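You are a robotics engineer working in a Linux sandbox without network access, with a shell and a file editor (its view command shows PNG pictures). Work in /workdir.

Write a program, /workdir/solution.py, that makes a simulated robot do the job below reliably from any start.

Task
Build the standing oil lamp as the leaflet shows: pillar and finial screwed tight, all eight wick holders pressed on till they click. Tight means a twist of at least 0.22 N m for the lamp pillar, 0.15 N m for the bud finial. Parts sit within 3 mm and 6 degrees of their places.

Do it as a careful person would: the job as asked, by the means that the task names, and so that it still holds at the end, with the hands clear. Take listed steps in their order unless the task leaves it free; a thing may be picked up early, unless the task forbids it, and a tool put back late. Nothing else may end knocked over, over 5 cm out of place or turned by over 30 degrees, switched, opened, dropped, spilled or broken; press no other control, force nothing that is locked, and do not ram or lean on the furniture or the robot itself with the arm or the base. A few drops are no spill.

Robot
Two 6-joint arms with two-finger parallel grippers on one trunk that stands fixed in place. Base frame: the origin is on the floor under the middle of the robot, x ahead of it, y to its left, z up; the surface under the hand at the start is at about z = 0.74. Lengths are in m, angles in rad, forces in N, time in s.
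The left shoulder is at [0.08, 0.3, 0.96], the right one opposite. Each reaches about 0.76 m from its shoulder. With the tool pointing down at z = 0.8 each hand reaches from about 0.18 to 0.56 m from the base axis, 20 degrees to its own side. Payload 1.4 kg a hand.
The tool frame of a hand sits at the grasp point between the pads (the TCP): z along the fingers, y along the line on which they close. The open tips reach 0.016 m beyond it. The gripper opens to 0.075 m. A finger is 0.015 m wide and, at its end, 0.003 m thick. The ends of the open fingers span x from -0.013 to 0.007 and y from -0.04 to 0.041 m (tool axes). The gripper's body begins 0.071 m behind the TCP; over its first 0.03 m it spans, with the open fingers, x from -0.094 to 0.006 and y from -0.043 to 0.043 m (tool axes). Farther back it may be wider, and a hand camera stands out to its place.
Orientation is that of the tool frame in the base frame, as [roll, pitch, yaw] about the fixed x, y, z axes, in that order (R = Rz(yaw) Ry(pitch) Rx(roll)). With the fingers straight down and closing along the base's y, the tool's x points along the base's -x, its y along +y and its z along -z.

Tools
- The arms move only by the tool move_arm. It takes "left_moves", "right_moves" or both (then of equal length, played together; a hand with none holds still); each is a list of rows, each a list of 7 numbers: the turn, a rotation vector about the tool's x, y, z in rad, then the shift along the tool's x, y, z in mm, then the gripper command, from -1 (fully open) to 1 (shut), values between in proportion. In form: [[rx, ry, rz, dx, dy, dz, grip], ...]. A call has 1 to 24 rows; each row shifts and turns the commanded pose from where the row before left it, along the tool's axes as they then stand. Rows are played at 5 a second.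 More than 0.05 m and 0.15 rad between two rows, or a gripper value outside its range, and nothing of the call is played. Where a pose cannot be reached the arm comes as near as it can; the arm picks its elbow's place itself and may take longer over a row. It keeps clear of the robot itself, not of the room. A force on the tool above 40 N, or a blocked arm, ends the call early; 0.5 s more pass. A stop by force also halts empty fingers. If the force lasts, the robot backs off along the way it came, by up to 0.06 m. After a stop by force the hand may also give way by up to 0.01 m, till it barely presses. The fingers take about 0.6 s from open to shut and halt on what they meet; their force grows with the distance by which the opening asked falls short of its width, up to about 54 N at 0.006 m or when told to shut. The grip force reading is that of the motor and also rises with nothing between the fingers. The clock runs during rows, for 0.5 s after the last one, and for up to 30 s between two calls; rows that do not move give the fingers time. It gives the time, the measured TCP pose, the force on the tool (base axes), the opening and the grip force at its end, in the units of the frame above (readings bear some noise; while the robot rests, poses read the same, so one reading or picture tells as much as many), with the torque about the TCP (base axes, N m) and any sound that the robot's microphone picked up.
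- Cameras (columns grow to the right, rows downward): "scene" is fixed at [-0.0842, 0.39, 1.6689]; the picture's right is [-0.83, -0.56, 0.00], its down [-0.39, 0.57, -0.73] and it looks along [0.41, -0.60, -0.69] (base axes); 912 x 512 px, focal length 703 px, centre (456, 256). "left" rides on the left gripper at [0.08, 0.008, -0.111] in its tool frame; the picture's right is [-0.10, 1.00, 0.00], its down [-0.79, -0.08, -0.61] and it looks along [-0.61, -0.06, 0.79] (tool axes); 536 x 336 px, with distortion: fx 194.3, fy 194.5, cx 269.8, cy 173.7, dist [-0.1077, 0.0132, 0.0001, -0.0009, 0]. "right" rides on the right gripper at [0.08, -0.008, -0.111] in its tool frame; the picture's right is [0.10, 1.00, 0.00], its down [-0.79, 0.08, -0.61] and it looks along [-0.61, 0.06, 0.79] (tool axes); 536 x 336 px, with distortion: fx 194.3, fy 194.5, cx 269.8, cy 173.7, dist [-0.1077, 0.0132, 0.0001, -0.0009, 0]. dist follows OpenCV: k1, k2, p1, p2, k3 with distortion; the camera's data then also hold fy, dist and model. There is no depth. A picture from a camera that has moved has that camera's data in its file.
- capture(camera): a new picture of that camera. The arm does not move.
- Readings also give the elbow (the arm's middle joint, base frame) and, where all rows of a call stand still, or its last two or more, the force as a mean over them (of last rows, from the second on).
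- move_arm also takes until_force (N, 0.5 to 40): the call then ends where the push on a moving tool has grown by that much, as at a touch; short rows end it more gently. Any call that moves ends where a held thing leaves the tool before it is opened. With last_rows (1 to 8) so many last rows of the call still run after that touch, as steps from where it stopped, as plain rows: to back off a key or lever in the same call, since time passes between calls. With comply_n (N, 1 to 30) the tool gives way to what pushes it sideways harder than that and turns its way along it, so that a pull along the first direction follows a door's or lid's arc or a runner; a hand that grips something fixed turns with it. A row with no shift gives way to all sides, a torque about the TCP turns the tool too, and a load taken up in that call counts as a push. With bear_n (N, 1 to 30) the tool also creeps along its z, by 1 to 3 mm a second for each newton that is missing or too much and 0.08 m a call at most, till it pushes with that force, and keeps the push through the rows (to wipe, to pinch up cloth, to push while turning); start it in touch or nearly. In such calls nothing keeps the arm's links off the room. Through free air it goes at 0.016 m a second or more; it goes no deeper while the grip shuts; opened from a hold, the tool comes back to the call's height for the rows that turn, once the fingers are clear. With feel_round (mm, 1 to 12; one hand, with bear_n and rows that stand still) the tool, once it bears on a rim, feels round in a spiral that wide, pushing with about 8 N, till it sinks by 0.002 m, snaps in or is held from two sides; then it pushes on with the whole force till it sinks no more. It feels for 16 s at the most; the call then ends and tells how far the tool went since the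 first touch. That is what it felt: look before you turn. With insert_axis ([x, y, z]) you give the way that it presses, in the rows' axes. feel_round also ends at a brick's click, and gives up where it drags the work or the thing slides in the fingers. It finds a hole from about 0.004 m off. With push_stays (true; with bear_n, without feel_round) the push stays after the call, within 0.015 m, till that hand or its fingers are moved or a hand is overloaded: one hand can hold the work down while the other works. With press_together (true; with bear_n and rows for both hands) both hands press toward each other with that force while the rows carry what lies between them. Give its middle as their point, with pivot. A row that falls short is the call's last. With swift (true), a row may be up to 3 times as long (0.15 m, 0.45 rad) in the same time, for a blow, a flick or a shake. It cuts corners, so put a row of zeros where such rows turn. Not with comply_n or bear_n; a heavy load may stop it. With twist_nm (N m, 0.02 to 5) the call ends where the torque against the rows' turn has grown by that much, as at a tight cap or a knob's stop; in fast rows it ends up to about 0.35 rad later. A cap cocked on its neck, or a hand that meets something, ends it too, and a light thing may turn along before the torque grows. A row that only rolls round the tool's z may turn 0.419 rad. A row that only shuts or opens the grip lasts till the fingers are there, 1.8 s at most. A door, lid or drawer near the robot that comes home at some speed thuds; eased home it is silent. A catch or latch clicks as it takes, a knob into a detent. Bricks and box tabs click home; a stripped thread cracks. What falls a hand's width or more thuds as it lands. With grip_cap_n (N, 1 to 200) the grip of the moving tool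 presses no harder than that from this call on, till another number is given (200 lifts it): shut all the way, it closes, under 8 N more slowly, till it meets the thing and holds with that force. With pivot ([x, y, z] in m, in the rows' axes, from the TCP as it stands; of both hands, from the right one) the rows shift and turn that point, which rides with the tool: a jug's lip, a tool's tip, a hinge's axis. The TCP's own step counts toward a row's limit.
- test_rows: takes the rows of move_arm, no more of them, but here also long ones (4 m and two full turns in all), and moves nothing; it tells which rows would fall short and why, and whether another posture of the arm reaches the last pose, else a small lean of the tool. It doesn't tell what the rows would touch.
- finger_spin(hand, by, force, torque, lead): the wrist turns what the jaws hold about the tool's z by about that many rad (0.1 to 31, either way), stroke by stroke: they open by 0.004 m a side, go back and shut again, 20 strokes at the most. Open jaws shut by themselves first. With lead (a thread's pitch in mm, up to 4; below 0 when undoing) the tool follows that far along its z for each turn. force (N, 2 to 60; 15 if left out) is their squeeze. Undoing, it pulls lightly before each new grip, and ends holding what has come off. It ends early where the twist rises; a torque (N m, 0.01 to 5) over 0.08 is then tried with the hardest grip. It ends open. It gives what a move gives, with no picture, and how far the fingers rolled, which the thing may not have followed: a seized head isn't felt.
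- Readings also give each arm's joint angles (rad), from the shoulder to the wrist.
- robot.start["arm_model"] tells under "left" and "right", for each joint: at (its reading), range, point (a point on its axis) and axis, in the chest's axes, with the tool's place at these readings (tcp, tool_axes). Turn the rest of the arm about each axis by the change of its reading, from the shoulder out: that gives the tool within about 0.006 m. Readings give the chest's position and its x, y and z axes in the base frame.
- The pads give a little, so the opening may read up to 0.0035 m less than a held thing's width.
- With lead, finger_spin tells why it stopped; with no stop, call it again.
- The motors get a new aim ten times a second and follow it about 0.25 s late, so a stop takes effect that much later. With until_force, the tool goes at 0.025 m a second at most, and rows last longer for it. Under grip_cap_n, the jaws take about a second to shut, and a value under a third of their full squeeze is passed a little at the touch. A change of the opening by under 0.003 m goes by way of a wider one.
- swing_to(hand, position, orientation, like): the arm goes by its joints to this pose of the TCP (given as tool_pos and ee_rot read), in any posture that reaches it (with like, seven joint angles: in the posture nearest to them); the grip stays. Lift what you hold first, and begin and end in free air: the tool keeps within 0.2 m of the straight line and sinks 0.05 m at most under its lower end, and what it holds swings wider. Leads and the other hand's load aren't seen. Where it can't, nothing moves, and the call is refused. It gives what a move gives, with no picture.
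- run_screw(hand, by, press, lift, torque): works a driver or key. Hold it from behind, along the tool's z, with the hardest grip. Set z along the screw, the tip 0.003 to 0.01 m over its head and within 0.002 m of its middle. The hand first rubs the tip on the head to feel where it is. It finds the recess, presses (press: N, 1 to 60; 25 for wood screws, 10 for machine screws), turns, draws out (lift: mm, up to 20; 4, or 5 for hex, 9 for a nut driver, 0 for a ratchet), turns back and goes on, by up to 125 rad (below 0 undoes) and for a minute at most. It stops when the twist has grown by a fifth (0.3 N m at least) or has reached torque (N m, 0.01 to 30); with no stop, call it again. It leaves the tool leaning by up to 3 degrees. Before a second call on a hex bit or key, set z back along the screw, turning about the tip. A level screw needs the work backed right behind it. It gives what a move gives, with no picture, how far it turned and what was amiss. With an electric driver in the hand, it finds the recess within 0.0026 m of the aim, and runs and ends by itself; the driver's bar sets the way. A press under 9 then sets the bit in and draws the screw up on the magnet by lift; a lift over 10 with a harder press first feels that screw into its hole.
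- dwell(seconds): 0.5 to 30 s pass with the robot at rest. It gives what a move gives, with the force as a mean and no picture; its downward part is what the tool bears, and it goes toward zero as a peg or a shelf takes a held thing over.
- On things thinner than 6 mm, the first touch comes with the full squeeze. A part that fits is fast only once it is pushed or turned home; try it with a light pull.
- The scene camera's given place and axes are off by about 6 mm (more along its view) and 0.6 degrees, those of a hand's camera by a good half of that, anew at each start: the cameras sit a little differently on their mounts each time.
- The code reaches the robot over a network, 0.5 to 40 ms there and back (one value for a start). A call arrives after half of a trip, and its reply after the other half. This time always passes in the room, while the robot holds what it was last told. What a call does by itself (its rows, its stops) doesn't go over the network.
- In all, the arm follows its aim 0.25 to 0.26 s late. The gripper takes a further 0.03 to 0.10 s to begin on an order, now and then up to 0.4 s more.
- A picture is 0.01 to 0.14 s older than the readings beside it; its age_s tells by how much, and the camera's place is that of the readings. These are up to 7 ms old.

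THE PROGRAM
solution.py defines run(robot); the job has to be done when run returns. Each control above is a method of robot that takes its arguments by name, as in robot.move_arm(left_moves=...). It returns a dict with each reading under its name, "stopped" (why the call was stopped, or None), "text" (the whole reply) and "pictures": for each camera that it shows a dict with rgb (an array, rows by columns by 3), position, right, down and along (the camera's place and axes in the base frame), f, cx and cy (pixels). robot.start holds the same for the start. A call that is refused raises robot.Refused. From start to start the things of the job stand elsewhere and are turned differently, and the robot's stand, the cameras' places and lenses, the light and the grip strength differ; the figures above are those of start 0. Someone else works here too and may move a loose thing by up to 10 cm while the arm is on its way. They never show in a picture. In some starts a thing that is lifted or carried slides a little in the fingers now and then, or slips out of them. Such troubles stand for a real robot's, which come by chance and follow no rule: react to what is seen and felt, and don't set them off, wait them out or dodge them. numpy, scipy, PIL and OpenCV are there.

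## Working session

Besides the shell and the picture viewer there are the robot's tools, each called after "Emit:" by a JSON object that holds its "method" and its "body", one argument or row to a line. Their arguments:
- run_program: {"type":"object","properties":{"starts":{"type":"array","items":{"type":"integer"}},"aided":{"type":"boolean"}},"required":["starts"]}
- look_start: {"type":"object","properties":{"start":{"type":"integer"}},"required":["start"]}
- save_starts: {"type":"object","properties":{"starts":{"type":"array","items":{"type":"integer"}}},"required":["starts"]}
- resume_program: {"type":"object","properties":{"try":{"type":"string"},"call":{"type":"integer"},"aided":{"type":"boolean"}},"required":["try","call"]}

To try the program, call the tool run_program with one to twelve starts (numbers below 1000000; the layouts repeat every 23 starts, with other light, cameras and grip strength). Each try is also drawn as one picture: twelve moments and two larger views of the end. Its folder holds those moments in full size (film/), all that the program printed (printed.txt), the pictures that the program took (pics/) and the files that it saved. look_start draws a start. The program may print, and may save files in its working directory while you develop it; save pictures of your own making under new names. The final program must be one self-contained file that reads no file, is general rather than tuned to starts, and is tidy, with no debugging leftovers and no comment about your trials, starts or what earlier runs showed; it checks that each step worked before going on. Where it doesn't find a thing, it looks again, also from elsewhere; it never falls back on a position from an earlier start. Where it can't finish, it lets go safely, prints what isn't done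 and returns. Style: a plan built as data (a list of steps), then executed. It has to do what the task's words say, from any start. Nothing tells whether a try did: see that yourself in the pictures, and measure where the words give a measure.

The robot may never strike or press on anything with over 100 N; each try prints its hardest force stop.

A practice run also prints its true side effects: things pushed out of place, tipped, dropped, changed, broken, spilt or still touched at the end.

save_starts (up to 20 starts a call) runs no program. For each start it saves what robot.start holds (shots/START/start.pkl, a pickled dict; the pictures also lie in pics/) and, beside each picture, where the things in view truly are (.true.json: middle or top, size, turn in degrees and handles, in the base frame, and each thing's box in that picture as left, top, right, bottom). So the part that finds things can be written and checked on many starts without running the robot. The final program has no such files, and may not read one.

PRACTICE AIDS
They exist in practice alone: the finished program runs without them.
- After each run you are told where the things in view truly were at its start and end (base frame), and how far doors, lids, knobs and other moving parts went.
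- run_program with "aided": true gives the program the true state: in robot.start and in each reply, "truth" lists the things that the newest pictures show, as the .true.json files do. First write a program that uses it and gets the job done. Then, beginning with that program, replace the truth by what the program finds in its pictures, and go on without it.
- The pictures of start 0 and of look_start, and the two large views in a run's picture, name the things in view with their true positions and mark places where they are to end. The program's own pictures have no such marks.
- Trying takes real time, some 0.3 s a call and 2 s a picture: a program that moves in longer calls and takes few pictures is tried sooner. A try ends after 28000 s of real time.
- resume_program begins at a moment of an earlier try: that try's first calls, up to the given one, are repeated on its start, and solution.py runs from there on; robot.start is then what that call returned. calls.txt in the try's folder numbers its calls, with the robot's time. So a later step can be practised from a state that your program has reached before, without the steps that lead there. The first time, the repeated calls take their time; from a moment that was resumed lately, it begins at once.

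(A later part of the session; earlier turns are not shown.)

Emit:
{"method": "run_program", "body": {
  "starts": [1,2,3,4,6,9,13,20],
  "aided": true
}}

```text
start 1: the program ran to its end; ended at 2574 s after 1967 calls; force stops 0; side effects: none; picture: runs/031_start1/film.png
truly, at the start (base frame, m): oil lamp foot middle [0.574, -0.04, 0.797], turned -39.0 degrees; drip plate middle [0.71, -0.125, 0.752], turned 50.0 degrees; pot-shaped knop middle [0.354, -0.059, 0.755], turned -49.0 degrees; ribbed ring middle [0.433, -0.206, 0.749], turned -14.0 degrees; five-beaked oil dish middle [0.463, 0.097, 0.752], turned -37.0 degrees; lamp baluster middle [0.283, -0.003, 0.756], turned 0.0 degrees; three-beaked oil dish middle [0.773, -0.299, 0.751], turned -25.0 degrees; lamp pillar middle [0.681, -0.37, 0.804], turned -48.0 degrees; bud finial middle [0.61, -0.337, 0.764], turned -63.0 degrees; wick holder middle [0.359, 0.033, 0.755], turned 37.0 degrees; wick holder middle [0.66, -0.256, 0.755], turned -120.0 degrees; wick holder middle [0.578, -0.229, 0.755], turned -87.0 degrees; wick holder middle [0.443, -0.1, 0.767], turned 79.0 degrees; wick holder middle [0.552, -0.201, 0.767], turned -130.0 degrees; wick holder middle [0.376, -0.12, 0.755], turned 126.0 degrees; wick holder middle [0.31, 0.128, 0.755], turned 78.0 degrees
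truly, at the end (base frame, m): oil lamp foot middle [0.575, -0.04, 0.797], turned -39.0 degrees; drip plate middle [0.576, -0.04, 0.784], turned 61.0 degrees; pot-shaped knop middle [0.576, -0.04, 0.811], turned -48.0 degrees; ribbed ring middle [0.576, -0.04, 0.835], turned -26.0 degrees; five-beaked oil dish middle [0.569, -0.04, 0.896], turned -83.0 degrees; lamp baluster middle [0.576, -0.04, 0.924], turned -95.0 degrees; three-beaked oil dish middle [0.572, -0.045, 0.951], turned -32.0 degrees; bud finial middle [0.575, -0.04, 0.986], turned -11.0 degrees; wick holder middle [0.608, -0.009, 0.903], turned 89.0 degrees; wick holder middle [0.567, -0.084, 0.904], turned -69.0 degrees; wick holder middle [0.561, -0.062, 0.96], turned -75.0 degrees; wick holder middle [0.563, -0.016, 0.96], turned 84.0 degrees; wick holder middle [0.603, -0.041, 0.959], turned -154.0 degrees; wick holder middle [0.531, -0.045, 0.903], turned 114.0 degrees; wick holder middle [0.556, 0.001, 0.903], turned 116.0 degrees; wick holder middle [0.615, -0.061, 0.904], turned 6.0 degrees
2 slide the knop on TROUBLE the knop is not where it was call 179
done 1967 calls 3826 s

start 2: the program ran to its end; ended at 2542 s after 1887 calls; force stops 0; side effects: none; picture: runs/031_start2/film.png
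truly, at the start (base frame, m): oil lamp foot middle [0.437, -0.334, 0.797], turned 81.0 degrees; drip plate middle [0.468, -0.545, 0.752], turned 90.0 degrees; pot-shaped knop middle [0.308, -0.221, 0.755], turned -90.0 degrees; ribbed ring middle [0.452, -0.011, 0.749], turned 76.0 degrees; five-beaked oil dish middle [0.431, -0.152, 0.752], turned -78.0 degrees; lamp baluster middle [0.275, -0.057, 0.756], turned 156.0 degrees; three-beaked oil dish middle [0.423, -0.72, 0.751], turned 73.0 degrees; lamp pillar middle [0.272, -0.534, 0.804], turned -5.0 degrees; bud finial middle [0.298, -0.713, 0.764], turned 40.0 degrees; wick holder middle [0.227, -0.152, 0.755], turned 77.0 degrees; wick holder middle [0.216, -0.39, 0.755], turned 96.0 degrees; wick holder middle [0.328, -0.463, 0.747], turned 178.0 degrees; wick holder middle [0.257, -0.182, 0.755], turned -151.0 degrees; wick holder middle [0.295, -0.157, 0.755], turned 63.0 degrees; wick holder middle [0.382, -0.535, 0.755], turned -140.0 degrees; wick holder middle [0.23, -0.378, 0.747], turned 75.0 degrees
truly, at the end (base frame, m): oil lamp foot middle [0.437, -0.334, 0.797], turned 81.0 degrees; drip plate middle [0.438, -0.335, 0.784], turned 41.0 degrees; pot-shaped knop middle [0.437, -0.335, 0.811], turned -175.0 degrees; ribbed ring middle [0.437, -0.334, 0.835], turned -176.0 degrees; five-beaked oil dish middle [0.433, -0.34, 0.896], turned -39.0 degrees; lamp baluster middle [0.437, -0.334, 0.924], turned 24.0 degrees; three-beaked oil dish middle [0.444, -0.333, 0.951], turned 103.0 degrees; lamp pillar middle [0.437, -0.334, 0.908], turned 99.0 degrees; bud finial middle [0.437, -0.334, 0.986], turned 14.0 degrees; wick holder middle [0.408, -0.369, 0.904], turned 39.0 degrees; wick holder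 middle [0.419, -0.314, 0.959], turned -159.0 degrees; wick holder middle [0.463, -0.328, 0.96], turned -126.0 degrees; wick holder middle [0.395, -0.318, 0.905], turned 78.0 degrees; wick holder middle [0.439, -0.29, 0.903], turned -82.0 degrees; wick holder middle [0.461, -0.372, 0.904], turned -177.0 degrees; wick holder middle [0.429, -0.36, 0.96], turned -93.0 degrees
done 1887 calls 3630 s

start 3: the program ran to its end; ended at 2562 s after 1924 calls; force stops 0; side effects: none; picture: runs/031_start3/film.png
truly, at the start (base frame, m): oil lamp foot middle [0.554, -0.35, 0.797], turned -3.0 degrees; drip plate middle [0.533, -0.499, 0.752], turned -91.0 degrees; pot-shaped knop middle [0.405, -0.141, 0.755], turned -56.0 degrees; ribbed ring middle [0.599, -0.015, 0.749], turned 98.0 degrees; five-beaked oil dish middle [0.527, -0.19, 0.752], turned 1.0 degrees; lamp baluster middle [0.371, -0.212, 0.756], turned -138.0 degrees; three-beaked oil dish middle [0.588, -0.663, 0.751], turned -137.0 degrees; lamp pillar middle [0.473, -0.642, 0.804], turned 33.0 degrees; bud finial middle [0.445, -0.703, 0.764], turned 124.0 degrees; wick holder middle [0.303, -0.116, 0.755], turned -61.0 degrees; wick holder middle [0.415, -0.447, 0.755], turned 44.0 degrees; wick holder middle [0.382, -0.447, 0.755], turned -10.0 degrees; wick holder middle [0.448, -0.456, 0.755], turned 25.0 degrees; wick holder middle [0.34, -0.124, 0.755], turned 89.0 degrees; wick holder middle [0.337, -0.416, 0.755], turned 137.0 degrees; wick holder middle [0.424, -0.264, 0.767], turned -41.0 degrees
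truly, at the end (base frame, m): oil lamp foot middle [0.555, -0.352, 0.797], turned -4.0 degrees; drip plate middle [0.555, -0.352, 0.784], turned -104.0 degrees; pot-shaped knop middle [0.555, -0.352, 0.811], turned -32.0 degrees; ribbed ring middle [0.555, -0.352, 0.835], turned 62.0 degrees; five-beaked oil dish middle [0.555, -0.358, 0.896], turned 5.0 degrees; lamp baluster middle [0.555, -0.351, 0.924], turned 138.0 degrees; three-beaked oil dish middle [0.55, -0.346, 0.951], turned -138.0 degrees; lamp pillar middle [0.555, -0.352, 0.908], turned 49.0 degrees; bud finial middle [0.555, -0.352, 0.986], turned 91.0 degrees; wick holder middle [0.559, -0.396, 0.903], turned -156.0 degrees; wick holder middle [0.546, -0.377, 0.96], turned -28.0 degrees; wick holder middle [0.537, -0.331, 0.96], turned -179.0 degrees; wick holder middle [0.525, -0.318, 0.903], turned 14.0 degrees; wick holder middle [0.578, -0.313, 0.903], turned 65.0 degrees; wick holder middle [0.581, -0.345, 0.96], turned 56.0 degrees; wick holder middle [0.513, -0.369, 0.904], turned 31.0 degrees
2 slide the knop on TROUBLE the knop is not where it was call 165
done 1924 calls 3955 s

start 4: the program ran to its end; ended at 2348 s after 1749 calls; force stops 0; side effects: none; picture: runs/031_start4/film.png
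truly, at the start (base frame, m): oil lamp foot middle [0.49, -0.312, 0.797], turned -125.0 degrees; drip plate middle [0.502, -0.507, 0.752], turned -91.0 degrees; pot-shaped knop middle [0.288, -0.2, 0.755], turned -179.0 degrees; ribbed ring middle [0.34, -0.043, 0.749], turned 95.0 degrees; five-beaked oil dish middle [0.473, -0.115, 0.752], turned 167.0 degrees; lamp baluster middle [0.341, -0.138, 0.756], turned 176.0 degrees; three-beaked oil dish middle [0.51, -0.68, 0.751], turned -13.0 degrees; lamp pillar middle [0.417, -0.441, 0.804], turned -2.0 degrees; bud finial middle [0.413, -0.533, 0.764], turned -166.0 degrees; wick holder middle [0.267, -0.313, 0.755], turned -47.0 degrees; wick holder middle [0.306, -0.456, 0.755], turned -161.0 degrees; wick holder middle [0.291, -0.414, 0.755], turned -19.0 degrees; wick holder middle [0.261, -0.357, 0.755], turned -124.0 degrees; wick holder middle [0.303, -0.489, 0.755], turned -144.0 degrees; wick holder middle [0.304, -0.633, 0.755], turned -107.0 degrees; wick holder middle [0.316, -0.602, 0.755], turned 72.0 degrees
truly, at the end (base frame, m): oil lamp foot middle [0.49, -0.313, 0.797], turned -125.0 degrees; drip plate middle [0.49, -0.312, 0.784], turned -139.0 degrees; pot-shaped knop middle [0.489, -0.312, 0.811], turned 109.0 degrees; ribbed ring middle [0.489, -0.312, 0.835], turned 34.0 degrees; five-beaked oil dish middle [0.493, -0.307, 0.896], turned 141.0 degrees; lamp baluster middle [0.489, -0.313, 0.924], turned 69.0 degrees; three-beaked oil dish middle [0.494, -0.317, 0.951], turned 44.0 degrees; lamp pillar middle [0.49, -0.313, 0.908], turned 20.0 degrees; bud finial middle [0.49, -0.313, 0.986], turned -164.0 degrees; wick holder middle [0.446, -0.324, 0.904], turned -119.0 degrees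; wick holder middle [0.508, -0.331, 0.96], turned -114.0 degrees; wick holder middle [0.463, -0.318, 0.96], turned -108.0 degrees; wick holder middle [0.465, -0.275, 0.904], turned -88.0 degrees; wick holder middle [0.531, -0.329, 0.903], turned -36.0 degrees; wick holder middle [0.518, -0.278, 0.904], turned 12.0 degrees; wick holder middle [0.486, -0.357, 0.904], turned -73.0 degrees
11 slide the baluster on TROUBLE the baluster slipped out of the fingers call 945
done 1749 calls 3401 s

start 6: the program ran to its end; ended at 2781 s after 2112 calls; force stops 0; side effects: none; picture: runs/031_start6/film.png
truly, at the start (base frame, m): oil lamp foot middle [0.592, -0.206, 0.797], turned -90.0 degrees; drip plate middle [0.611, -0.35, 0.752], turned -97.0 degrees; pot-shaped knop middle [0.38, -0.061, 0.755], turned -50.0 degrees; ribbed ring middle [0.528, 0.111, 0.749], turned 76.0 degrees; five-beaked oil dish middle [0.589, -0.026, 0.752], turned -88.0 degrees; lamp baluster middle [0.432, 0.044, 0.756], turned -163.0 degrees; three-beaked oil dish middle [0.559, -0.63, 0.751], turned -38.0 degrees; lamp pillar middle [0.721, -0.46, 0.804], turned 150.0 degrees; bud finial middle [0.552, -0.502, 0.764], turned 31.0 degrees; wick holder middle [0.447, -0.263, 0.767], turned 29.0 degrees; wick holder middle [0.381, -0.136, 0.755], turned 171.0 degrees; wick holder middle [0.364, -0.177, 0.755], turned 132.0 degrees; wick holder middle [0.377, -0.348, 0.755], turned 67.0 degrees; wick holder middle [0.473, 0.152, 0.755], turned 3.0 degrees; wick holder middle [0.478, -0.365, 0.755], turned 119.0 degrees; wick holder middle [0.475, -0.274, 0.767], turned 178.0 degrees
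truly, at the end (base frame, m): oil lamp foot middle [0.597, -0.208, 0.797], turned -89.0 degrees; drip plate middle [0.598, -0.208, 0.784], turned -70.0 degrees; pot-shaped knop middle [0.598, -0.208, 0.811], turned -98.0 degrees; ribbed ring middle [0.598, -0.208, 0.835], turned 17.0 degrees; five-beaked oil dish middle [0.592, -0.21, 0.896], turned -69.0 degrees; lamp baluster middle [0.598, -0.208, 0.924], turned 158.0 degrees; three-beaked oil dish middle [0.594, -0.213, 0.951], turned -43.0 degrees; lamp pillar middle [0.597, -0.208, 0.908], turned 171.0 degrees; bud finial middle [0.597, -0.208, 0.986], turned 46.0 degrees; wick holder middle [0.625, -0.214, 0.96], turned 13.0 degrees; wick holder middle [0.57, -0.172, 0.903], turned 132.0 degrees; wick holder middle [0.6, -0.253, 0.903], turned 67.0 degrees; wick holder middle [0.623, -0.17, 0.903], turned -7.0 degrees; wick holder middle [0.556, -0.224, 0.903], turned -47.0 degrees; wick holder middle [0.642, -0.22, 0.904], turned 139.0 degrees; wick holder middle [0.59, -0.182, 0.96], turned 24.0 degrees
4 screw the pillar tight TROUBLE the pillar is not where it was call 420
17 screw the finial tight TROUBLE stopped in row 5 (right hand): the held thing left the tool; the commanded pose is now the measured one call 1998
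done 2112 calls 3856 s

start 9: the program ran to its end; ended at 1948 s after 1491 calls; force stops 0; side effects: none; picture: runs/031_start9/film.png
truly, at the start (base frame, m): oil lamp foot middle [0.567, 0.052, 0.797], turned -50.0 degrees; drip plate middle [0.675, -0.039, 0.752], turned -45.0 degrees; pot-shaped knop middle [0.279, 0.328, 0.755], turned -158.0 degrees; ribbed ring middle [0.366, 0.284, 0.749], turned -78.0 degrees; five-beaked oil dish middle [0.435, 0.175, 0.752], turned -44.0 degrees; lamp baluster middle [0.234, 0.129, 0.756], turned 126.0 degrees; three-beaked oil dish middle [0.76, -0.235, 0.751], turned -94.0 degrees; lamp pillar middle [0.582, -0.098, 0.804], turned -30.0 degrees; bud finial middle [0.621, -0.155, 0.764], turned -148.0 degrees; wick holder middle [0.419, 0.057, 0.767], turned 37.0 degrees; wick holder middle [0.283, 0.154, 0.755], turned 162.0 degrees; wick holder middle [0.747, -0.08, 0.755], turned -69.0 degrees; wick holder middle [0.389, -0.057, 0.755], turned 49.0 degrees; wick holder middle [0.317, 0.083, 0.755], turned 64.0 degrees; wick holder middle [0.404, -0.116, 0.755], turned -153.0 degrees; wick holder middle [0.327, 0.035, 0.755], turned 145.0 degrees
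truly, at the end (base frame, m): oil lamp foot middle [0.567, 0.051, 0.797], turned -50.0 degrees; drip plate middle [0.568, 0.052, 0.784], turned -21.0 degrees; pot-shaped knop middle [0.567, 0.052, 0.811], turned 97.0 degrees; ribbed ring middle [0.567, 0.051, 0.835], turned -30.0 degrees; five-beaked oil dish middle [0.562, 0.048, 0.896], turned -56.0 degrees; lamp baluster middle [0.568, 0.051, 0.924], turned -149.0 degrees; three-beaked oil dish middle [0.574, 0.05, 0.951], turned 77.0 degrees; lamp pillar middle [0.567, 0.051, 0.908], turned -33.0 degrees; bud finial middle [0.621, -0.155, 0.764], turned -148.0 degrees; wick holder middle [0.594, 0.045, 0.96], turned 109.0 degrees; wick holder middle [0.53, 0.026, 0.903], turned 90.0 degrees; wick holder middle [0.754, -0.078, 0.755], turned -82.0 degrees; wick holder middle [0.55, 0.032, 0.96], turned -145.0 degrees; wick holder middle [0.582, 0.094, 0.903], turned 87.0 degrees; wick holder middle [0.612, 0.05, 0.903], turned 158.0 degrees; wick holder middle [0.532, 0.079, 0.903], turned 145.0 degrees
15 press holder 3 on the three-beaked dish TROUBLE the fingers did not close on the part call 1342
15 press holder 3 on the three-beaked dish TROUBLE no place to look from call 1420
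15 press holder 3 on the three-beaked dish TROUBLE no place to look from call 1491

start 13: the program ran to its end; ended at 4036 s after 3118 calls; force stops 0; side effects: ol wick2 on the floor; picture: runs/031_start13/film.png
truly, at the start (base frame, m): oil lamp foot middle [0.557, 0.076, 0.797], turned -49.0 degrees; drip plate middle [0.652, -0.037, 0.752], turned -36.0 degrees; pot-shaped knop middle [0.321, 0.129, 0.755], turned 139.0 degrees; ribbed ring middle [0.242, 0.241, 0.749], turned 149.0 degrees; five-beaked oil dish middle [0.43, 0.186, 0.752], turned -46.0 degrees; lamp baluster middle [0.328, 0.298, 0.756], turned -79.0 degrees; three-beaked oil dish middle [0.71, -0.225, 0.751], turned -48.0 degrees; lamp pillar middle [0.575, -0.125, 0.804], turned 168.0 degrees; bud finial middle [0.657, -0.309, 0.764], turned 137.0 degrees; wick holder middle [0.436, -0.145, 0.755], turned 13.0 degrees; wick holder middle [0.273, 0.069, 0.755], turned 155.0 degrees; wick holder middle [0.76, -0.146, 0.755], turned 168.0 degrees; wick holder middle [0.273, 0.147, 0.755], turned -55.0 degrees; wick holder middle [0.528, -0.226, 0.755], turned -13.0 degrees; wick holder middle [0.433, 0.033, 0.755], turned 4.0 degrees; wick holder middle [0.354, -0.062, 0.755], turned -111.0 degrees
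truly, at the end (base frame, m): oil lamp foot middle [0.558, 0.076, 0.797], turned -49.0 degrees; drip plate middle [0.558, 0.076, 0.784], turned -11.0 degrees; pot-shaped knop middle [0.558, 0.076, 0.811], turned 151.0 degrees; ribbed ring middle [0.558, 0.076, 0.835], turned -150.0 degrees; five-beaked oil dish middle [0.557, 0.07, 0.896], turned -15.0 degrees; three-beaked oil dish middle [0.565, 0.078, 0.951], turned 100.0 degrees; lamp pillar middle [0.558, 0.076, 0.908], turned -175.0 degrees; bud finial middle [0.657, -0.309, 0.764], turned 137.0 degrees; wick holder middle [0.513, 0.075, 0.904], turned 48.0 degrees; wick holder middle [0.596, 0.052, 0.904], turned 92.0 degrees; wick holder middle [0.546, 0.033, 0.903], turned 35.0 degrees; wick holder middle [0.549, 0.051, 0.96], turned 16.0 degrees; wick holder middle [0.543, 0.119, 0.904], turned -38.0 degrees; wick holder middle [0.585, 0.082, 0.959], turned -104.0 degrees; wick holder board middle [0.456, -0.049, 0.748], turned -37.0 degrees; leaflet middle [0.669, 0.201, 0.883], turned -45.0 degrees
5 slide the five-beaked dish on TROUBLE the five-beaked dish is not where it was call 616
6 press holder 1 on the five-beaked dish TROUBLE the wick holder does not go on call 1065
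12 slide the three-beaked dish on TROUBLE the three-beaked dish does not go on call 1871
13 press holder 1 on the three-beaked dish TROUBLE the fingers did not close on the part call 2157
15 press holder 3 on the three-beaked dish TROUBLE no wick holder is to be seen call 2631
15 press holder 3 on the three-beaked dish TROUBLE no wick holder is to be seen call 2875
15 press holder 3 on the three-beaked dish TROUBLE no wick holder is to be seen call 3118

start 20: the program ran to its end; ended at 2165 s after 1621 calls; force stops 0; side effects: none; picture: runs/031_start20/film.png
truly, at the start (base frame, m): oil lamp foot middle [0.515, 0.009, 0.797], turned 49.0 degrees; drip plate middle [0.635, -0.087, 0.752], turned -61.0 degrees; pot-shaped knop middle [0.274, 0.093, 0.755], turned -163.0 degrees; ribbed ring middle [0.466, 0.233, 0.749], turned 84.0 degrees; five-beaked oil dish middle [0.407, 0.128, 0.752], turned -45.0 degrees; lamp baluster middle [0.266, 0.2, 0.756], turned -48.0 degrees; three-beaked oil dish middle [0.68, -0.267, 0.751], turned 146.0 degrees; lamp pillar middle [0.593, -0.319, 0.804], turned 41.0 degrees; bud finial middle [0.75, -0.137, 0.764], turned -100.0 degrees; wick holder middle [0.429, -0.054, 0.767], turned 128.0 degrees; wick holder middle [0.35, 0.005, 0.755], turned 98.0 degrees; wick holder middle [0.593, -0.189, 0.755], turned 58.0 degrees; wick holder middle [0.305, -0.085, 0.755], turned 116.0 degrees; wick holder middle [0.556, -0.217, 0.755], turned -107.0 degrees; wick holder middle [0.419, -0.18, 0.755], turned -62.0 degrees; wick holder middle [0.503, -0.246, 0.755], turned 116.0 degrees
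truly, at the end (base frame, m): oil lamp foot middle [0.516, 0.009, 0.797], turned 49.0 degrees; drip plate middle [0.516, 0.008, 0.784], turned -61.0 degrees; five-beaked oil dish middle [0.51, 0.006, 0.896], turned -64.0 degrees; lamp baluster middle [0.516, 0.009, 0.924], turned 13.0 degrees; three-beaked oil dish middle [0.516, 0.015, 0.951], turned 178.0 degrees; lamp pillar middle [0.516, 0.009, 0.908], turned 124.0 degrees; bud finial middle [0.767, -0.133, 0.764], turned -91.0 degrees; wick holder middle [0.517, 0.036, 0.96], turned 46.0 degrees; wick holder middle [0.485, 0.041, 0.904], turned 98.0 degrees; wick holder middle [0.492, -0.004, 0.96], turned 68.0 degrees; wick holder middle [0.537, 0.048, 0.904], turned -158.0 degrees; wick holder middle [0.539, -0.006, 0.959], turned -72.0 degrees; wick holder middle [0.56, 0.001, 0.903], turned 141.0 degrees; leaflet middle [0.706, 0.095, 0.883], turned -43.0 degrees; wick holder board middle [0.421, -0.083, 0.748], turned -46.0 degrees
17 screw the finial tight TROUBLE the fingers did not close on the part call 1401
17 screw the finial tight TROUBLE the fingers did not close on the part call 1508
17 screw the finial tight TROUBLE the fingers did not close on the part call 1621
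```

```bash
cd /workdir; ls; ls runs | tail -12; wc -l src/*.py dev/*.py
```

```text
dev
pics
runs
shots
solution.py
src
src_018
src_024
src_031
start0
view
030_start3
030_start5
030_start6
030_start8
031_start1
031_start13
031_start2
031_start20
031_start3
031_start4
031_start6
031_start9
   474 src/a_base.py
   159 src/b_shapes.py
   105 src/c_room.py
   209 src/d_hand.py
   126 src/e_bench.py
   195 src/f_find.py
   135 src/g_plan.py
   210 src/h_scene.py
   538 src/i_build.py
    18 dev/brd.py
    24 dev/cal.py
    12 dev/cmp.py
    28 dev/crop.py
     9 dev/d1.py
    12 dev/d2.py
    19 dev/drift.py
    55 dev/dry.py
     2 dev/ed.py
    44 dev/feas.py
    40 dev/fit1.py
     6 dev/four.py
    17 dev/fr1.py
    17 dev/fr2.py
    10 dev/fr3.py
    49 dev/hb.py
    24 dev/held.py
    12 dev/idn.py
    10 dev/jt.py
    48 dev/kin.py
    17 dev/lay.py
    12 dev/lying.py
    17 dev/lying2.py
    14 dev/lying3.py
     7 dev/mem.py
    12 dev/mkviews.py
    20 dev/ovs.py
    20 dev/pins.py
     7 dev/plot.py
    26 dev/prof.py
    10 dev/prof2.py
    13 dev/prof3.py
    53 dev/prof4.py
    19 dev/rb.py
    16 dev/rel.py
    25 dev/rel2.py
    64 dev/sfm.py
     8 dev/show.py
    21 dev/slides.py
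     6 dev/sv.py
    22 dev/t1.py
    15 dev/t10.py
    15 dev/t11.py
    27 dev/t12.py
     9 dev/t13.py
    20 dev/t14.py
     8 dev/t15.py
    11 dev/t2.py
    30 dev/t3.py
    13 dev/t4.py
    19 dev/t5.py
    13 dev/t6.py
     5 dev/t7.py
     9 dev/t8.py
     7 dev/t9.py
    15 dev/tab.py
    16 dev/tight.py
    12 dev/tour.py
    19 dev/tr2.py
    12 dev/tr3.py
    25 dev/tr4.py
   121 dev/tracer.py
    21 dev/trunk.py
    13 dev/vw.py
     5 dev/wrapper.py
    87 dev/xp.py
  3563 total
```

```bash
cd /workdir; cat src/i_build.py
```

```text
from h_scene import *


# ---------------------------------------------------------------- taking parts up and putting them down

HOVER, PICK_ROOM, RELEASE_ROOM = 0.03, 0.01, 0.007


class Move:
    """The best way for a hand to take a thing to a place, given the costs of the grasps here and there."""

    def __init__(self, hand, thing, grasps, here, there, place, turn_cost=0.0, final=False):
        spins = np.arange(len(Grasps.SPINS))
        total = here[:, :, None] + there[:, None] + (turn_cost + 0.0 * spins)[spins - spins[:, None]]
        kind, first, last = np.unravel_index(total.argmin(), total.shape)
        self.hand, self.thing, self.width, self.cost, self.final = hand, thing, grasps.width, total.min(), final
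        self.grasp = turns(2, Grasps.SPINS[first]) @ grasps.kinds[kind]
        turn = turns(2, Grasps.SPINS[last]) @ grasps.leans[kind] @ turns(2, -Grasps.SPINS[first])
        self.end = None if place is None else place @ turn


class Goal:
    """A place on the lamp, with the costs of the grasps there for each hand that reaches it."""

    def __init__(self, grasps, place, costs, turn_cost):
        self.grasps, self.place, self.costs, self.turn_cost = grasps, place, costs, turn_cost

    def move(self, hand, thing, here):
        return Move(hand, thing, self.grasps, here, self.costs[hand], self.place, self.turn_cost, final=True)


class Handling(Scene):
    """Picking and placing on the table."""

    def pick_costs(self, hand, thing, grasps, frame=None, least=MM):
        """How awkward each grasp is for taking up a thing. Grasps like those that have failed cost more."""
        frame = thing.frame if frame is None else frame
        space, tools = self.space(hand, grasps.width + PICK_ROOM, [thing]), grasps.tools(frame)
        cost = space.cost(tools, (0, HOVER), apply(frame, thing.shape.cloud), least) + grasps.cost[:, None]
        for failure in hand.failures:
            cost += 5 * np.exp(-np.sum(((tools - failure) / (0.6, 0.6, 0.6, 0.03)) ** 2, (-2, -1)))
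        return cost + 2 * behind_trunk((raised(tools, HOVER) @ hand.model.mount)[..., :3, 3], frame[:3, 3])

    def free_spots(self, thing, hands):
        """Places on the table with room round them for a thing, the handiest for some hands first."""
        spots = np.column_stack(grid(np.arange(0.24, 0.6, 0.02), np.arange(-0.6, 0.61, 0.02), [TABLE_Z]))
        room = np.min([self.bench.open_top(spots), -inset(self.bench.board, Bench.BOARD, spots) + 0.02]
                      + [length((spots - other.position)[:, :2]) - other.shape.radius for other in self.others(thing)], 0)
        room -= thing.shape.radius
        reach = np.max([abs(length((spots - hand.model.base)[:, :2]) - 0.36) for hand in hands], 0)
        cost, found = reach - 1.5 * np.minimum(room, 0.08) + 0.05 * length(spots - thing.position), []
        for k in np.argsort(cost):
            if room[k] > 0.02 and all(length(spots[k] - other) > 0.05 for other in found):
                found.append(spots[k])
        return [pose(spot) for spot in found[:10]]

    def relays(self, hand, thing, grasps, here, goal):
        """Moves that stand a thing on a free spot, from which it can go on to a goal."""
        space = self.space(hand, grasps.width + RELEASE_ROOM, [thing])
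        for spot in self.free_spots(thing, [hand, *goal.costs]) if np.isfinite(here.min()) else ():
            there = space.cost(grasps.tools(spot, True), (0, HOVER)) + grasps.lean_cost[:, None]
            move = Move(hand, thing, grasps, here, there + 2, spot)
            if np.isfinite(move.cost):
                move.cost += min(goal.move(then, thing, self.pick_costs(then, thing, goal.grasps, spot)).cost
                                 for then in goal.costs)
            yield move
            if move.cost < here.min() + 8:
                break

    def next_move(self, things, hands, goal):
        """The easiest move for one of some things: to the goal, to a free spot, or just out of a tight spot."""
        grasps = {thing: Grasps(thing.shape, thing.upright) for thing in things}
        picks = [(hand, thing, self.pick_costs(hand, thing, grasps[thing])) for hand in hands for thing in things]
        moves = [goal.move(hand, thing, here) for hand, thing, here in picks if thing.upright and hand in goal.costs]
        if not any(move.cost < 8 for move in moves):
            for hand, thing, here in sorted(picks, key=lambda pick: pick[2].min())[:3]:
                moves += self.relays(hand, thing, grasps[thing], here, goal)
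        if not any(move.cost < 16 for move in moves):
            for hand, thing, _ in picks:
                here = self.pick_costs(hand, thing, grasps[thing], least=-4 * MM)
                moves.append(Move(hand, thing, grasps[thing], here, np.full(here.shape, 14.0), None))
        return min(moves, key=lambda move: move.cost)

    def grip(self, hand, tool, width):
        """Go down to a pose from just above it, and shut the fingers on something of this width."""
        hand.settle(raised(tool, 0.8 * HOVER), 1.5 * MM)
        height = hand.lower(tool, 0.0, spots=[-2 * MM])
        if hand.resting and height > 3.5 * MM:
            raise Trouble("the fingers met something")
        if not hand.resting and length(hand.miss(tool)[3:]) > 1.5 * MM:
            hand.settle(tool, 1.5 * MM)
        hand.shut()
        if abs(hand.gap + MM - width) > 2.5 * MM:
            hand.open_to(width + PICK_ROOM)
            raise Trouble("the fingers did not close on the part")

    def pick(self, move):
        """Take up a thing. The grasp counts as a failure till the thing is lifted."""
        hand, thing = move.hand, move.thing
        hand.failures.append(thing.frame @ move.grasp)
        hand.open_to(move.width + PICK_ROOM)
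        self.travel(hand, raised(thing.frame @ move.grasp, HOVER))
        view = self.look(hand)
        if not behind_trunk(view.eye, thing.position) and self.fit_loose(thing, [view], np.full(3, 0.7 * MM)) < 0.28:
            raise Trouble(f"the {thing.shape.name} is not where it was")
        tool = thing.frame @ move.grasp
        self.grip(hand, tool, move.width)
        off = inverse(hand.tool) @ tool
        thing.in_hand = pose(off[:3, 3] * (1, 0, 1), rot(rotvec(off) * (0, 1, 0))) @ inverse(move.grasp)
        thing.rest = shifted(thing.frame, -self.bench.floor(thing.middle))
        self.loose.remove(thing)
        hand.load, self.surveyed = thing, False
        hand.go(raised(tool, HOVER))
        self.fit_held(hand, self.look(hand))
        hand.failures.pop()

    def approach(self, hand, frame):
        """Bring the held part as near to a pose as there is free air, where a slide in the fingers does no harm."""
        self.travel(hand, self.space(hand).way_out(frame @ inverse(hand.load.in_hand))[-1])

    def release(self, hand):
        hand.relax()
        hand.open_to(hand.gap + MM + RELEASE_ROOM)

    def put_down(self, hand, end):
        thing = hand.load
        self.approach(hand, raised(end, HOVER))
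        self.fit_held(hand, self.look(hand))
        tool = end @ inverse(thing.in_hand)
        self.travel(hand, raised(tool, HOVER))
        hand.settle(raised(tool, 0.8 * HOVER), 2 * MM)
        height = hand.lower(tool, 6 * MM, spots=[0.0], beyond=0.01)
        frame = hand.tool @ thing.in_hand
        self.release(hand)
        if frame[2, 2] > 0.8:
            frame = pose(self.bench.floor(frame[:3, 3]), rot(UP * heading(frame[:, 0])))
        thing.frame = frame
        self.loose.append(thing)
        hand.go(raised(hand.tool, HOVER))
        if height > 6 * MM:
            raise Trouble(f"the {thing.shape.name} came down on something")

    def set_aside(self, hand):
        """Put the held part down on a free spot, as it stood or lay before, so that it is easy to take up again."""
        thing = hand.load
        grasps = Grasps(thing.shape, thing.rest[2, 2] > 0.9)
        ends = np.vstack([spot @ turns(2, Grasps.SPINS) @ thing.rest for spot in self.free_spots(thing, [hand])])
        costs = self.space(hand, hand.gap + RELEASE_ROOM).cost(ends @ inverse(thing.in_hand), (4 * MM, HOVER))
        self.put_down(hand, min(ends[np.argsort(costs)[:8]], key=lambda end: np.min(
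            self.pick_costs(hand, thing, grasps, end) + grasps.lean_cost[:, None])))

    def choose(self, shape, goal):
        """The next move for a part of this shape, after a close look at that part."""
        things = [thing for thing in self.loose if thing.shape is shape]
        if not things:
            raise Trouble(f"no {shape.name} is to be seen")
        for tolerance in (4, 8, 100):
            rough = self.next_move(things, self.hands, goal)
            self.inspect(rough.hand, rough.thing)
            move = self.next_move([rough.thing], [rough.hand], goal)
            if move.cost < rough.cost + tolerance:
                return move
        raise Trouble(f"the {shape.name} cannot be grasped")

    def fetch(self, shape, goal):
        """Take up a part of this shape so that it can go to a goal, by way of a free spot if need be."""
        for _ in range(4):
            move = self.choose(shape, goal)
            self.pick(move)
            if move.final:
                return move
            if move.end is None:
                self.set_aside(move.hand)
            else:
                self.put_down(move.hand, move.end)
        raise Trouble(f"the {shape.name} cannot be brought within reach")


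# ---------------------------------------------------------------- building the lamp

def runs(space, tools, cost):
    """For each grasp, through how many further spins it can be turned clockwise."""
    q = space.model.postures(tools)[0]
    step = (cost < 6) & np.roll(cost < 6, 1, 1) & (abs(q - np.roll(q, 1, 1)).max(-1) < 35 * DEG)
    return np.cumprod([np.roll(step, k, 1) for k in range(15)], 0).sum(0)


def interpolate(place, places, rows):
    return np.array([np.interp(place, places, column) for column in np.transpose(rows)])


class Builder(Handling):
    """The steps of the plan."""

    PITCH, OVER_TIP = 1.25 * MM, 0.014
    # away from the arm's base, where the joints' friction takes up most of the way, and across
    RUBS = np.array([(0, 2, 0), (0, -4, 0), (-5, 1, 0), (-2, 2, 0), (7, -1, 0), (3, -2, 0), (0, 0, 0)]) * MM

    def goal(self, shape, place, lift, turn_cost=0.0, turning=False):
        """Rate the grasps for bringing a part down by a lift to a place on the lamp, in sight of the hand's camera."""
        grasps, costs, above = Grasps(shape), {}, place[:3, 3] + lift * UP
        tools, screen = grasps.tools(place), np.vstack([part.points for part in self.lamp])
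        for hand in self.hands:
            space, cost = self.space(hand, grasps.width + RELEASE_ROOM), np.full(tools.shape[:2], np.inf)
            cost[grasps.firm] = space.cost(tools[grasps.firm], (0, lift / 2, lift))
            if turning:
                cost += 1.5 * np.maximum(6 - runs(space, tools, cost), 0)
            eyes = (raised(tools, lift) @ hand.model.mount)[..., None, :3, 3]
            cost += 2 * np.any(segment_distance(screen[screen[:, 2] > above[2]], above, eyes) < 0.009, -1)
            if np.isfinite(cost.min()):
                costs[hand] = cost
        return Goal(grasps, place, costs, turn_cost)

    def join(self, part, frame):
        part.frame, part.in_hand = frame, None
        self.lamp.append(part)
        self.unused.remove(part.shape)

    def look_at_lamp(self, hand):
        view = self.look(hand)
        if hand.load:
            self.fit_held(hand, view)
        if self.fit_lamp([view], held=[hand.load] if hand.load else []) < 0.2:
            raise Trouble("the lamp is not where it was")
        hand.offset = view.offset
        view.tool, view.camera = view.offset @ view.tool, view.offset @ view.camera
        return view

    def find_foot(self):
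        self.survey()
        foot = next((thing for thing in self.loose if thing.shape is FOOT), None)
        if not foot:
            raise Trouble("the foot is not to be seen")
        self.inspect(self.nearest(foot.position), foot)
        self.loose.remove(foot)
        self.join(foot, pose(self.bench.floor(foot.position)))

    def seat(self, height, yaw):
        return pose(self.lamp[0].position + height * UP, rot(UP * yaw))

    def pecks(self, hand, place, rim, rubs=(), first_aside=0.0):
        """Lower the held part over a rod or pin, again and again, each time where its hole is then likeliest to be.

        place is a function, since the part's place may shift with each look at the lamp; the tip of the rod is rim
        above it. Each time the tool's pose for that place is given out, with the height at which the hand ended.
        """
        part, offsets = hand.load, grid_of(8 * MM, 0.5 * MM)
        belief = np.exp(-0.5 * length(offsets / (3 * MM, 1.2 * MM, 1)) ** 2) + 0.03 * np.exp(-length(offsets) / (4 * MM))
        catches = length(offsets - offsets[:, None]) < 1.3 * MM
        self.approach(hand, raised(place(), rim + self.OVER_TIP))
        self.look_at_lamp(hand)
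        self.travel(hand, raised(place() @ inverse(part.in_hand), rim + self.OVER_TIP))
        for k in range(10):
            if k % 3 == 1 or k == 0:
                view = self.look_at_lamp(hand)
                axes = rot(UP * heading(part.position - view.eye))
            aim = place() @ inverse(part.in_hand)
            aside = first_aside * aim[:3, 1] * (k == 0)
            tool = shifted(aim, axes @ offsets[np.argmax(catches @ belief)] + aside)
            hand.settle(raised(tool, rim + 0.01))
            height, tried = hand.lower(tool, rim + 3 * MM, spots=[rim, 0.0], beyond=6 * MM), [hand.tool]
            for rub in rubs if height > rim - 8 * MM and not aside.any() else ():
                hand.press(6, rot(UP * heading(part.position - hand.model.base)) @ rub)
                tried.append(hand.tool)
                if hand.above(tool) < height - 2.5 * MM:
                    tool = shifted(tool, hand.miss(tool)[3:] * (-1, -1, 0))
                    height = hand.lower(tool, np.inf, spots=[0.0], beyond=6 * MM)
                    break
            yield tool, height
            spots = (np.array(tried) - aim)[:, :3, 3] @ axes * (1, 1, 0)
            belief[length(offsets - spots[:, None]).min(0) < 1.3 * MM] *= 0.15
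            hand.go(raised(tool, max(height, rim) + self.OVER_TIP))
        raise Trouble(f"the {part.shape.name} does not go on")

    def bring(self, shape, height, turning=False):
        """Take up a part for the rod. Returns the hand, a function for the part's place, and the rod's tip above it."""
        rod = self.part(PILLAR if PILLAR not in self.unused else FOOT)
        rim = rod.position[2] + rod.shape.height - TABLE_Z - height
        aligned = shape is THREE_DISH
        turn_cost = np.where(np.arange(len(Grasps.SPINS)) % 2 * aligned, np.inf, 0.0)
        reference = self.part(FIVE_DISH if aligned else FOOT)
        goal = self.goal(shape, self.seat(height, reference.yaw), rim + self.OVER_TIP, turn_cost, turning)
        if not goal.costs:
            raise Trouble("no hand reaches the lamp")
        move = self.fetch(shape, goal)
        yaw = heading(move.end[:, 0]) - reference.yaw
        return move.hand, lambda: self.seat(height, yaw + reference.yaw), rim

    def slide_on(self, shape, height):
        """Slide a part down the rod till it rests on the one below."""
        if shape not in self.unused:
            return
        hand, place, rim = self.bring(shape, height)
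        for tool, ended in self.pecks(hand, place, rim, self.RUBS):
            for force in (8, 12):
                if 5 * MM < ended < rim - 8 * MM:
                    hand.press(force)
                    ended = hand.lower(tool, np.inf, spots=[0.0], beyond=6 * MM)
            if ended < 5 * MM:
                return self.leave_on(hand, place())

    def start_thread(self, shape, height):
        """Set a part on the rod's thread, at this height, and turn it a little way in."""
        hand, place, rim = self.bring(shape, height, turning=True)
        touches = [-np.inf]
        for tool, _ in self.pecks(hand, place, rim, self.RUBS, first_aside=7 * MM):
            touches.append(hand.read[2, 3])
            if touches[-1] < max(touches) - 2.3 * MM:
                break
        part, tool = hand.load, raised(hand.tool, -1.5 * MM)
        axis = (tool @ part.in_hand)[:3, 3]
        arc = np.array([turn_about(axis, -UP * angle) @ tool for angle in np.arange(1, 13) * 7.5 * DEG])
        free = self.space(hand, hand.gap).room_at(arc) > 2 * MM
        hand.go(*arc[:np.cumprod(free).sum()])
        self.leave_on(hand, place())

    def leave_on(self, hand, frame):
        """Let go of the held part on the lamp, back off, and see that it sits there."""
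        part = hand.load
        self.release(hand)
        self.join(part, frame)
        self.doubted = part
        self.check_seat(hand, part)
        self.doubted = None

    def check_seat(self, hand, part):
        def sits(views):
            seen = Thing(part.shape, part.frame)
            share = fit([seen], views, (0, 0, 0), (0, 0, 3 * MM), self.others(part))
            return share > UNSEEN + 0.01 and abs(seen.position[2] - part.position[2]) < 2.5 * MM

        hand.go(*self.space(hand).way_out(hand.tool)[1:])
        if not sits([self.look_at_lamp(hand)]):
            views = self.examine(hand, part.middle, part.shape.radius)
            self.fit_lamp(views)
            if not sits(views):
                raise Trouble(f"the {part.shape.name} is not seen in its place")

    def press_holder(self, shape, number):
        """Press a holder on a free pin of a dish, the furthest that a hand can serve."""
        dish = self.part(shape)
        for _ in range(4):
            taken = [part.position for part in self.on_dish(dish)]
            if len(taken) > number:
                return
            pins = [pin for pin in shape.pins if length(apply(dish.frame, pin) - taken).min() > 0.01]
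            base = self.nearest(dish.position).model.base
            pins.sort(key=lambda pin: -length(apply(dish.frame, pin) - base))
            for pin in pins:
                goal = self.goal(HOLDER, pose(apply(dish.frame, pin)), 0.01 + self.OVER_TIP)
                if any(cost.min() < 5 for cost in goal.costs.values()):
                    return self.press_on(self.fetch(HOLDER, goal), dish, pin)
            away = wrap(heading(base - dish.position) - heading(apply(dish.frame, pins[-1]) - dish.position))
            self.turn_dish(dish, np.sign(away) * 48 * DEG)
        raise Trouble("no hand reaches the pin")

    def press_on(self, move, dish, pin):
        hand = move.hand

        def place():
            return pose(apply(dish.frame, pin), move.end[:3, :3])

        for _ in self.pecks(hand, place, 6 * MM):
            for force in (9, 12, 15):
                hand.press(force)
                if hand.clicked:
                    return self.leave_on(hand, place())

    def turn_dish(self, dish, angle):
        """Turn a dish on the rod by one of its holders."""
        grasps, group, found = Grasps(HOLDER), self.on_dish(dish), []
        turn = turn_about(dish.position, UP * angle)
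        for hand in self.hands:
            space = self.space(hand, grasps.width + PICK_ROOM, group)
            for holder in group[1:]:
                tools = grasps.tools(holder.frame)
                cost = self.pick_costs(hand, holder, grasps) + space.cost(turn @ tools, (0, HOVER))
                cost[~grasps.firm] = np.inf
                found.append((cost.min(), hand, holder, inverse(holder.frame) @ tools.reshape(-1, 4, 4)[cost.argmin()]))
        cost, hand, holder, grasp = min(found, key=lambda entry: entry[0], default=(np.inf,) * 4)
        if not np.isfinite(cost):
            raise Trouble(f"the {dish.shape.name} cannot be turned")
        goal = dish.yaw + angle
        hand.open_to(grasps.width + PICK_ROOM)
        self.travel(hand, raised(holder.frame @ grasp, HOVER))
        self.look_at_lamp(hand)
        self.grip(hand, holder.frame @ grasp, grasps.width)
        angle, tool = wrap(goal - dish.yaw), hand.tool
        arc = [turn_about(dish.position, UP * part) for part in np.linspace(0, angle, int(abs(angle) / 0.1) + 2)[1:]]
        hand.go(*(turn @ tool for turn in arc))
        for part in group:
            part.frame = arc[-1] @ part.frame
        self.release(hand)
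        hand.go(raised(hand.tool, HOVER))
        self.look_at_lamp(hand)

    def beak_offset(self):
        """How far the upper dish must turn to have a beak over one of the lower dish."""
        upper, lower = self.part(THREE_DISH), self.part(FIVE_DISH)
        middle = (upper.position + lower.position) / 2
        self.fit_lamp(self.examine(self.nearest(middle), middle, FIVE_DISH.radius))
        return wrap(lower.yaw - upper.yaw, 24 * DEG)

    def align_dishes(self):
        for _ in range(5):
            offset = self.beak_offset()
            if abs(offset) < 2.5 * DEG:
                return
            self.turn_dish(self.part(THREE_DISH), offset)
        raise Trouble("the beaks are not in line")

    def stroke(self, part, grip, height):
        """The hand, the grasp and the angle of the best stroke for screwing a part down to a height."""
        grasps, found = Grasps(part.shape, grip=grip), []
        tools = grasps.tools(pose(part.position))[grasps.firm]
        for hand in self.hands:
            space = self.space(hand, grasps.width + RELEASE_ROOM, [part])
            cost = space.cost(tools, (TABLE_Z + height - part.position[2], 3 * MM), part.points)
            count = runs(space, tools, cost)
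            for kind, spin in np.argwhere(count > 0):
                for steps in range(1, count[kind, spin] + 1):
                    worst = cost[kind, spin - np.arange(steps + 1)].max()
                    found.append((worst + 0.3 * grasps.cost[kind] + 20 / steps, hand, tools[kind, spin], steps))
        if not found:
            raise Trouble(f"the {part.shape.name} cannot be turned")
        _, hand, tool, steps = min(found, key=lambda entry: entry[0])
        return hand, shifted(tool, -part.position), steps * Grasps.SPINS[1]

    def screw_on(self, shape, height, thread, grip, torque):
        """Screw a part on, stroke by stroke, till the twist exceeds that of an empty stroke by the torque."""
        if shape in self.unused:
            self.start_thread(shape, height + thread)
        part = self.part(shape)
        hand, grasp, span = self.stroke(part, grip, height)
        angles, leads, idle = np.arange(0, span + DEG, 12 * DEG), [], []

        def tool(angle):
            return shifted(turns(2, -angle) @ grasp, part.position)

        def swing(*stops):
            hand.go(*map(tool, stops), leads=[interpolate(angle, angles, leads) for angle in stops])

        hand.open_to(grip[1] + RELEASE_ROOM)
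        self.travel(hand, tool(0))
        self.look_at_lamp(hand)
        hand.settle(tool(0))
        for angle in angles:
            hand.go(tool(angle))
            hand.learn(tool(angle))
            leads.append(hand.lead.copy())
            idle.append(hand.twist)
        angle, idle, twists = span, ndimage.median_filter(idle, 5), [0.0]
        for _ in range(int(8 * 2 * np.pi / span)):
            swing(*np.linspace(angle, 0, int(angle / 0.14) + 2)[1:])
            self.look_at_lamp(hand)
            hand.settle(tool(0), MM)
            leads[:] = np.array(leads) + np.outer(np.exp(-angles / 0.5), hand.lead - leads[0])
            hand.shut()
            if abs(hand.gap + MM - grip[1]) > 3 * MM:
                hand.open_to(grip[1] + PICK_ROOM)
                raise Trouble(f"the fingers did not close on the {shape.name}")
            angle, snug, twists = 0.0, min(twists[-2:]) > 0.6 * torque, [0.0, 0.0]
            while angle < span - DEG and min(twists[-2:]) < torque:
                loose = part.position[2] - TABLE_Z - height > 0.6 * self.PITCH
                step = min((4 if snug or twists[-1] > 0.5 * torque else 48 if loose else 16) * DEG, span - angle)
                part.frame = raised(part.frame, -min(self.PITCH * step / (2 * np.pi), part.position[2] - TABLE_Z - height))
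                swing(*np.linspace(angle, angle + step, int(step / 0.14) + 2)[1:])
                angle += step
                twists.append(hand.twist - np.interp(angle, angles, idle))
            self.release(hand)
            if min(twists[-2:]) >= torque:
                part.frame = self.seat(height, part.yaw)
                return self.check_seat(hand, part)
        raise Trouble(f"the {shape.name} does not come tight")

    def park_hands(self):
        for hand in self.hands:
            self.park(hand)

    def let_go(self):
        """Put whatever is held on the table, and take the hands out of the way."""
        for hand in self.hands:
            if hand.load:
                bottom = (hand.tool @ hand.load.in_hand)[:3, 3]
                tops = [part.points[:, 2].max() for part in self.lamp if length((part.position - bottom)[:2]) < 0.01]
                if max(tops, default=0.0) > bottom[2]:
                    hand.go(raised(hand.tool, max(tops) - bottom[2] + self.OVER_TIP))
                self.set_aside(hand)
            elif hand.grip > 0:
                hand.open_to(hand.gap + PICK_ROOM)
        self.park_hands()


# ---------------------------------------------------------------- the plan

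MARGIN, ATTEMPTS = 1.5, 5
PLAN = [
    ("find the foot", Builder.find_foot),
    ("slide the drip plate on", Builder.slide_on, DRIP_PLATE, 0.032),
    ("slide the knop on", Builder.slide_on, KNOP, 0.056),
    ("slide the ribbed ring on", Builder.slide_on, RING, 0.086),
    ("screw the pillar tight", Builder.screw_on, PILLAR, 0.104, 5 * MM, (0.0386, 0.0344), 0.22 * MARGIN),
    ("slide the five-beaked dish on", Builder.slide_on, FIVE_DISH, 0.144),
    *[(f"press holder {k} on the five-beaked dish", Builder.press_holder, FIVE_DISH, k) for k in range(1, 6)],
    ("slide the baluster on", Builder.slide_on, BALUSTER, 0.168),
    ("slide the three-beaked dish on", Builder.slide_on, THREE_DISH, 0.2),
    *[(f"press holder {k} on the three-beaked dish", Builder.press_holder, THREE_DISH, k) for k in range(1, 4)],
    ("bring the beaks in line", Builder.align_dishes),
    ("screw the finial tight", Builder.screw_on, FINIAL, 0.222, 6 * MM, (0.025, 0.026), 0.15 * MARGIN),
    ("take the hands away", Builder.park_hands),
]


def carry_out(builder, name, action, *arguments):
    """Do one step. After trouble, clear the hands and look at everything afresh before the next attempt."""
    for attempt in range(ATTEMPTS):
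        try:
            if attempt:
                builder.let_go()
                builder.survey()
            action(builder, *arguments)
            return True
        except Exception as trouble:
            print(f"Trouble in the step '{name}': {trouble}")
    return False


def run(robot):
    builder = Builder(robot)
    for number, step in enumerate(PLAN):
        if not carry_out(builder, *step):
            try:
                builder.let_go()
            except Exception as trouble:
                print(f"The hands could not be cleared: {trouble}")
            print("Not done:", "; ".join(name for name, *_ in PLAN[number:]))
            return
    print("The lamp is built.")
```

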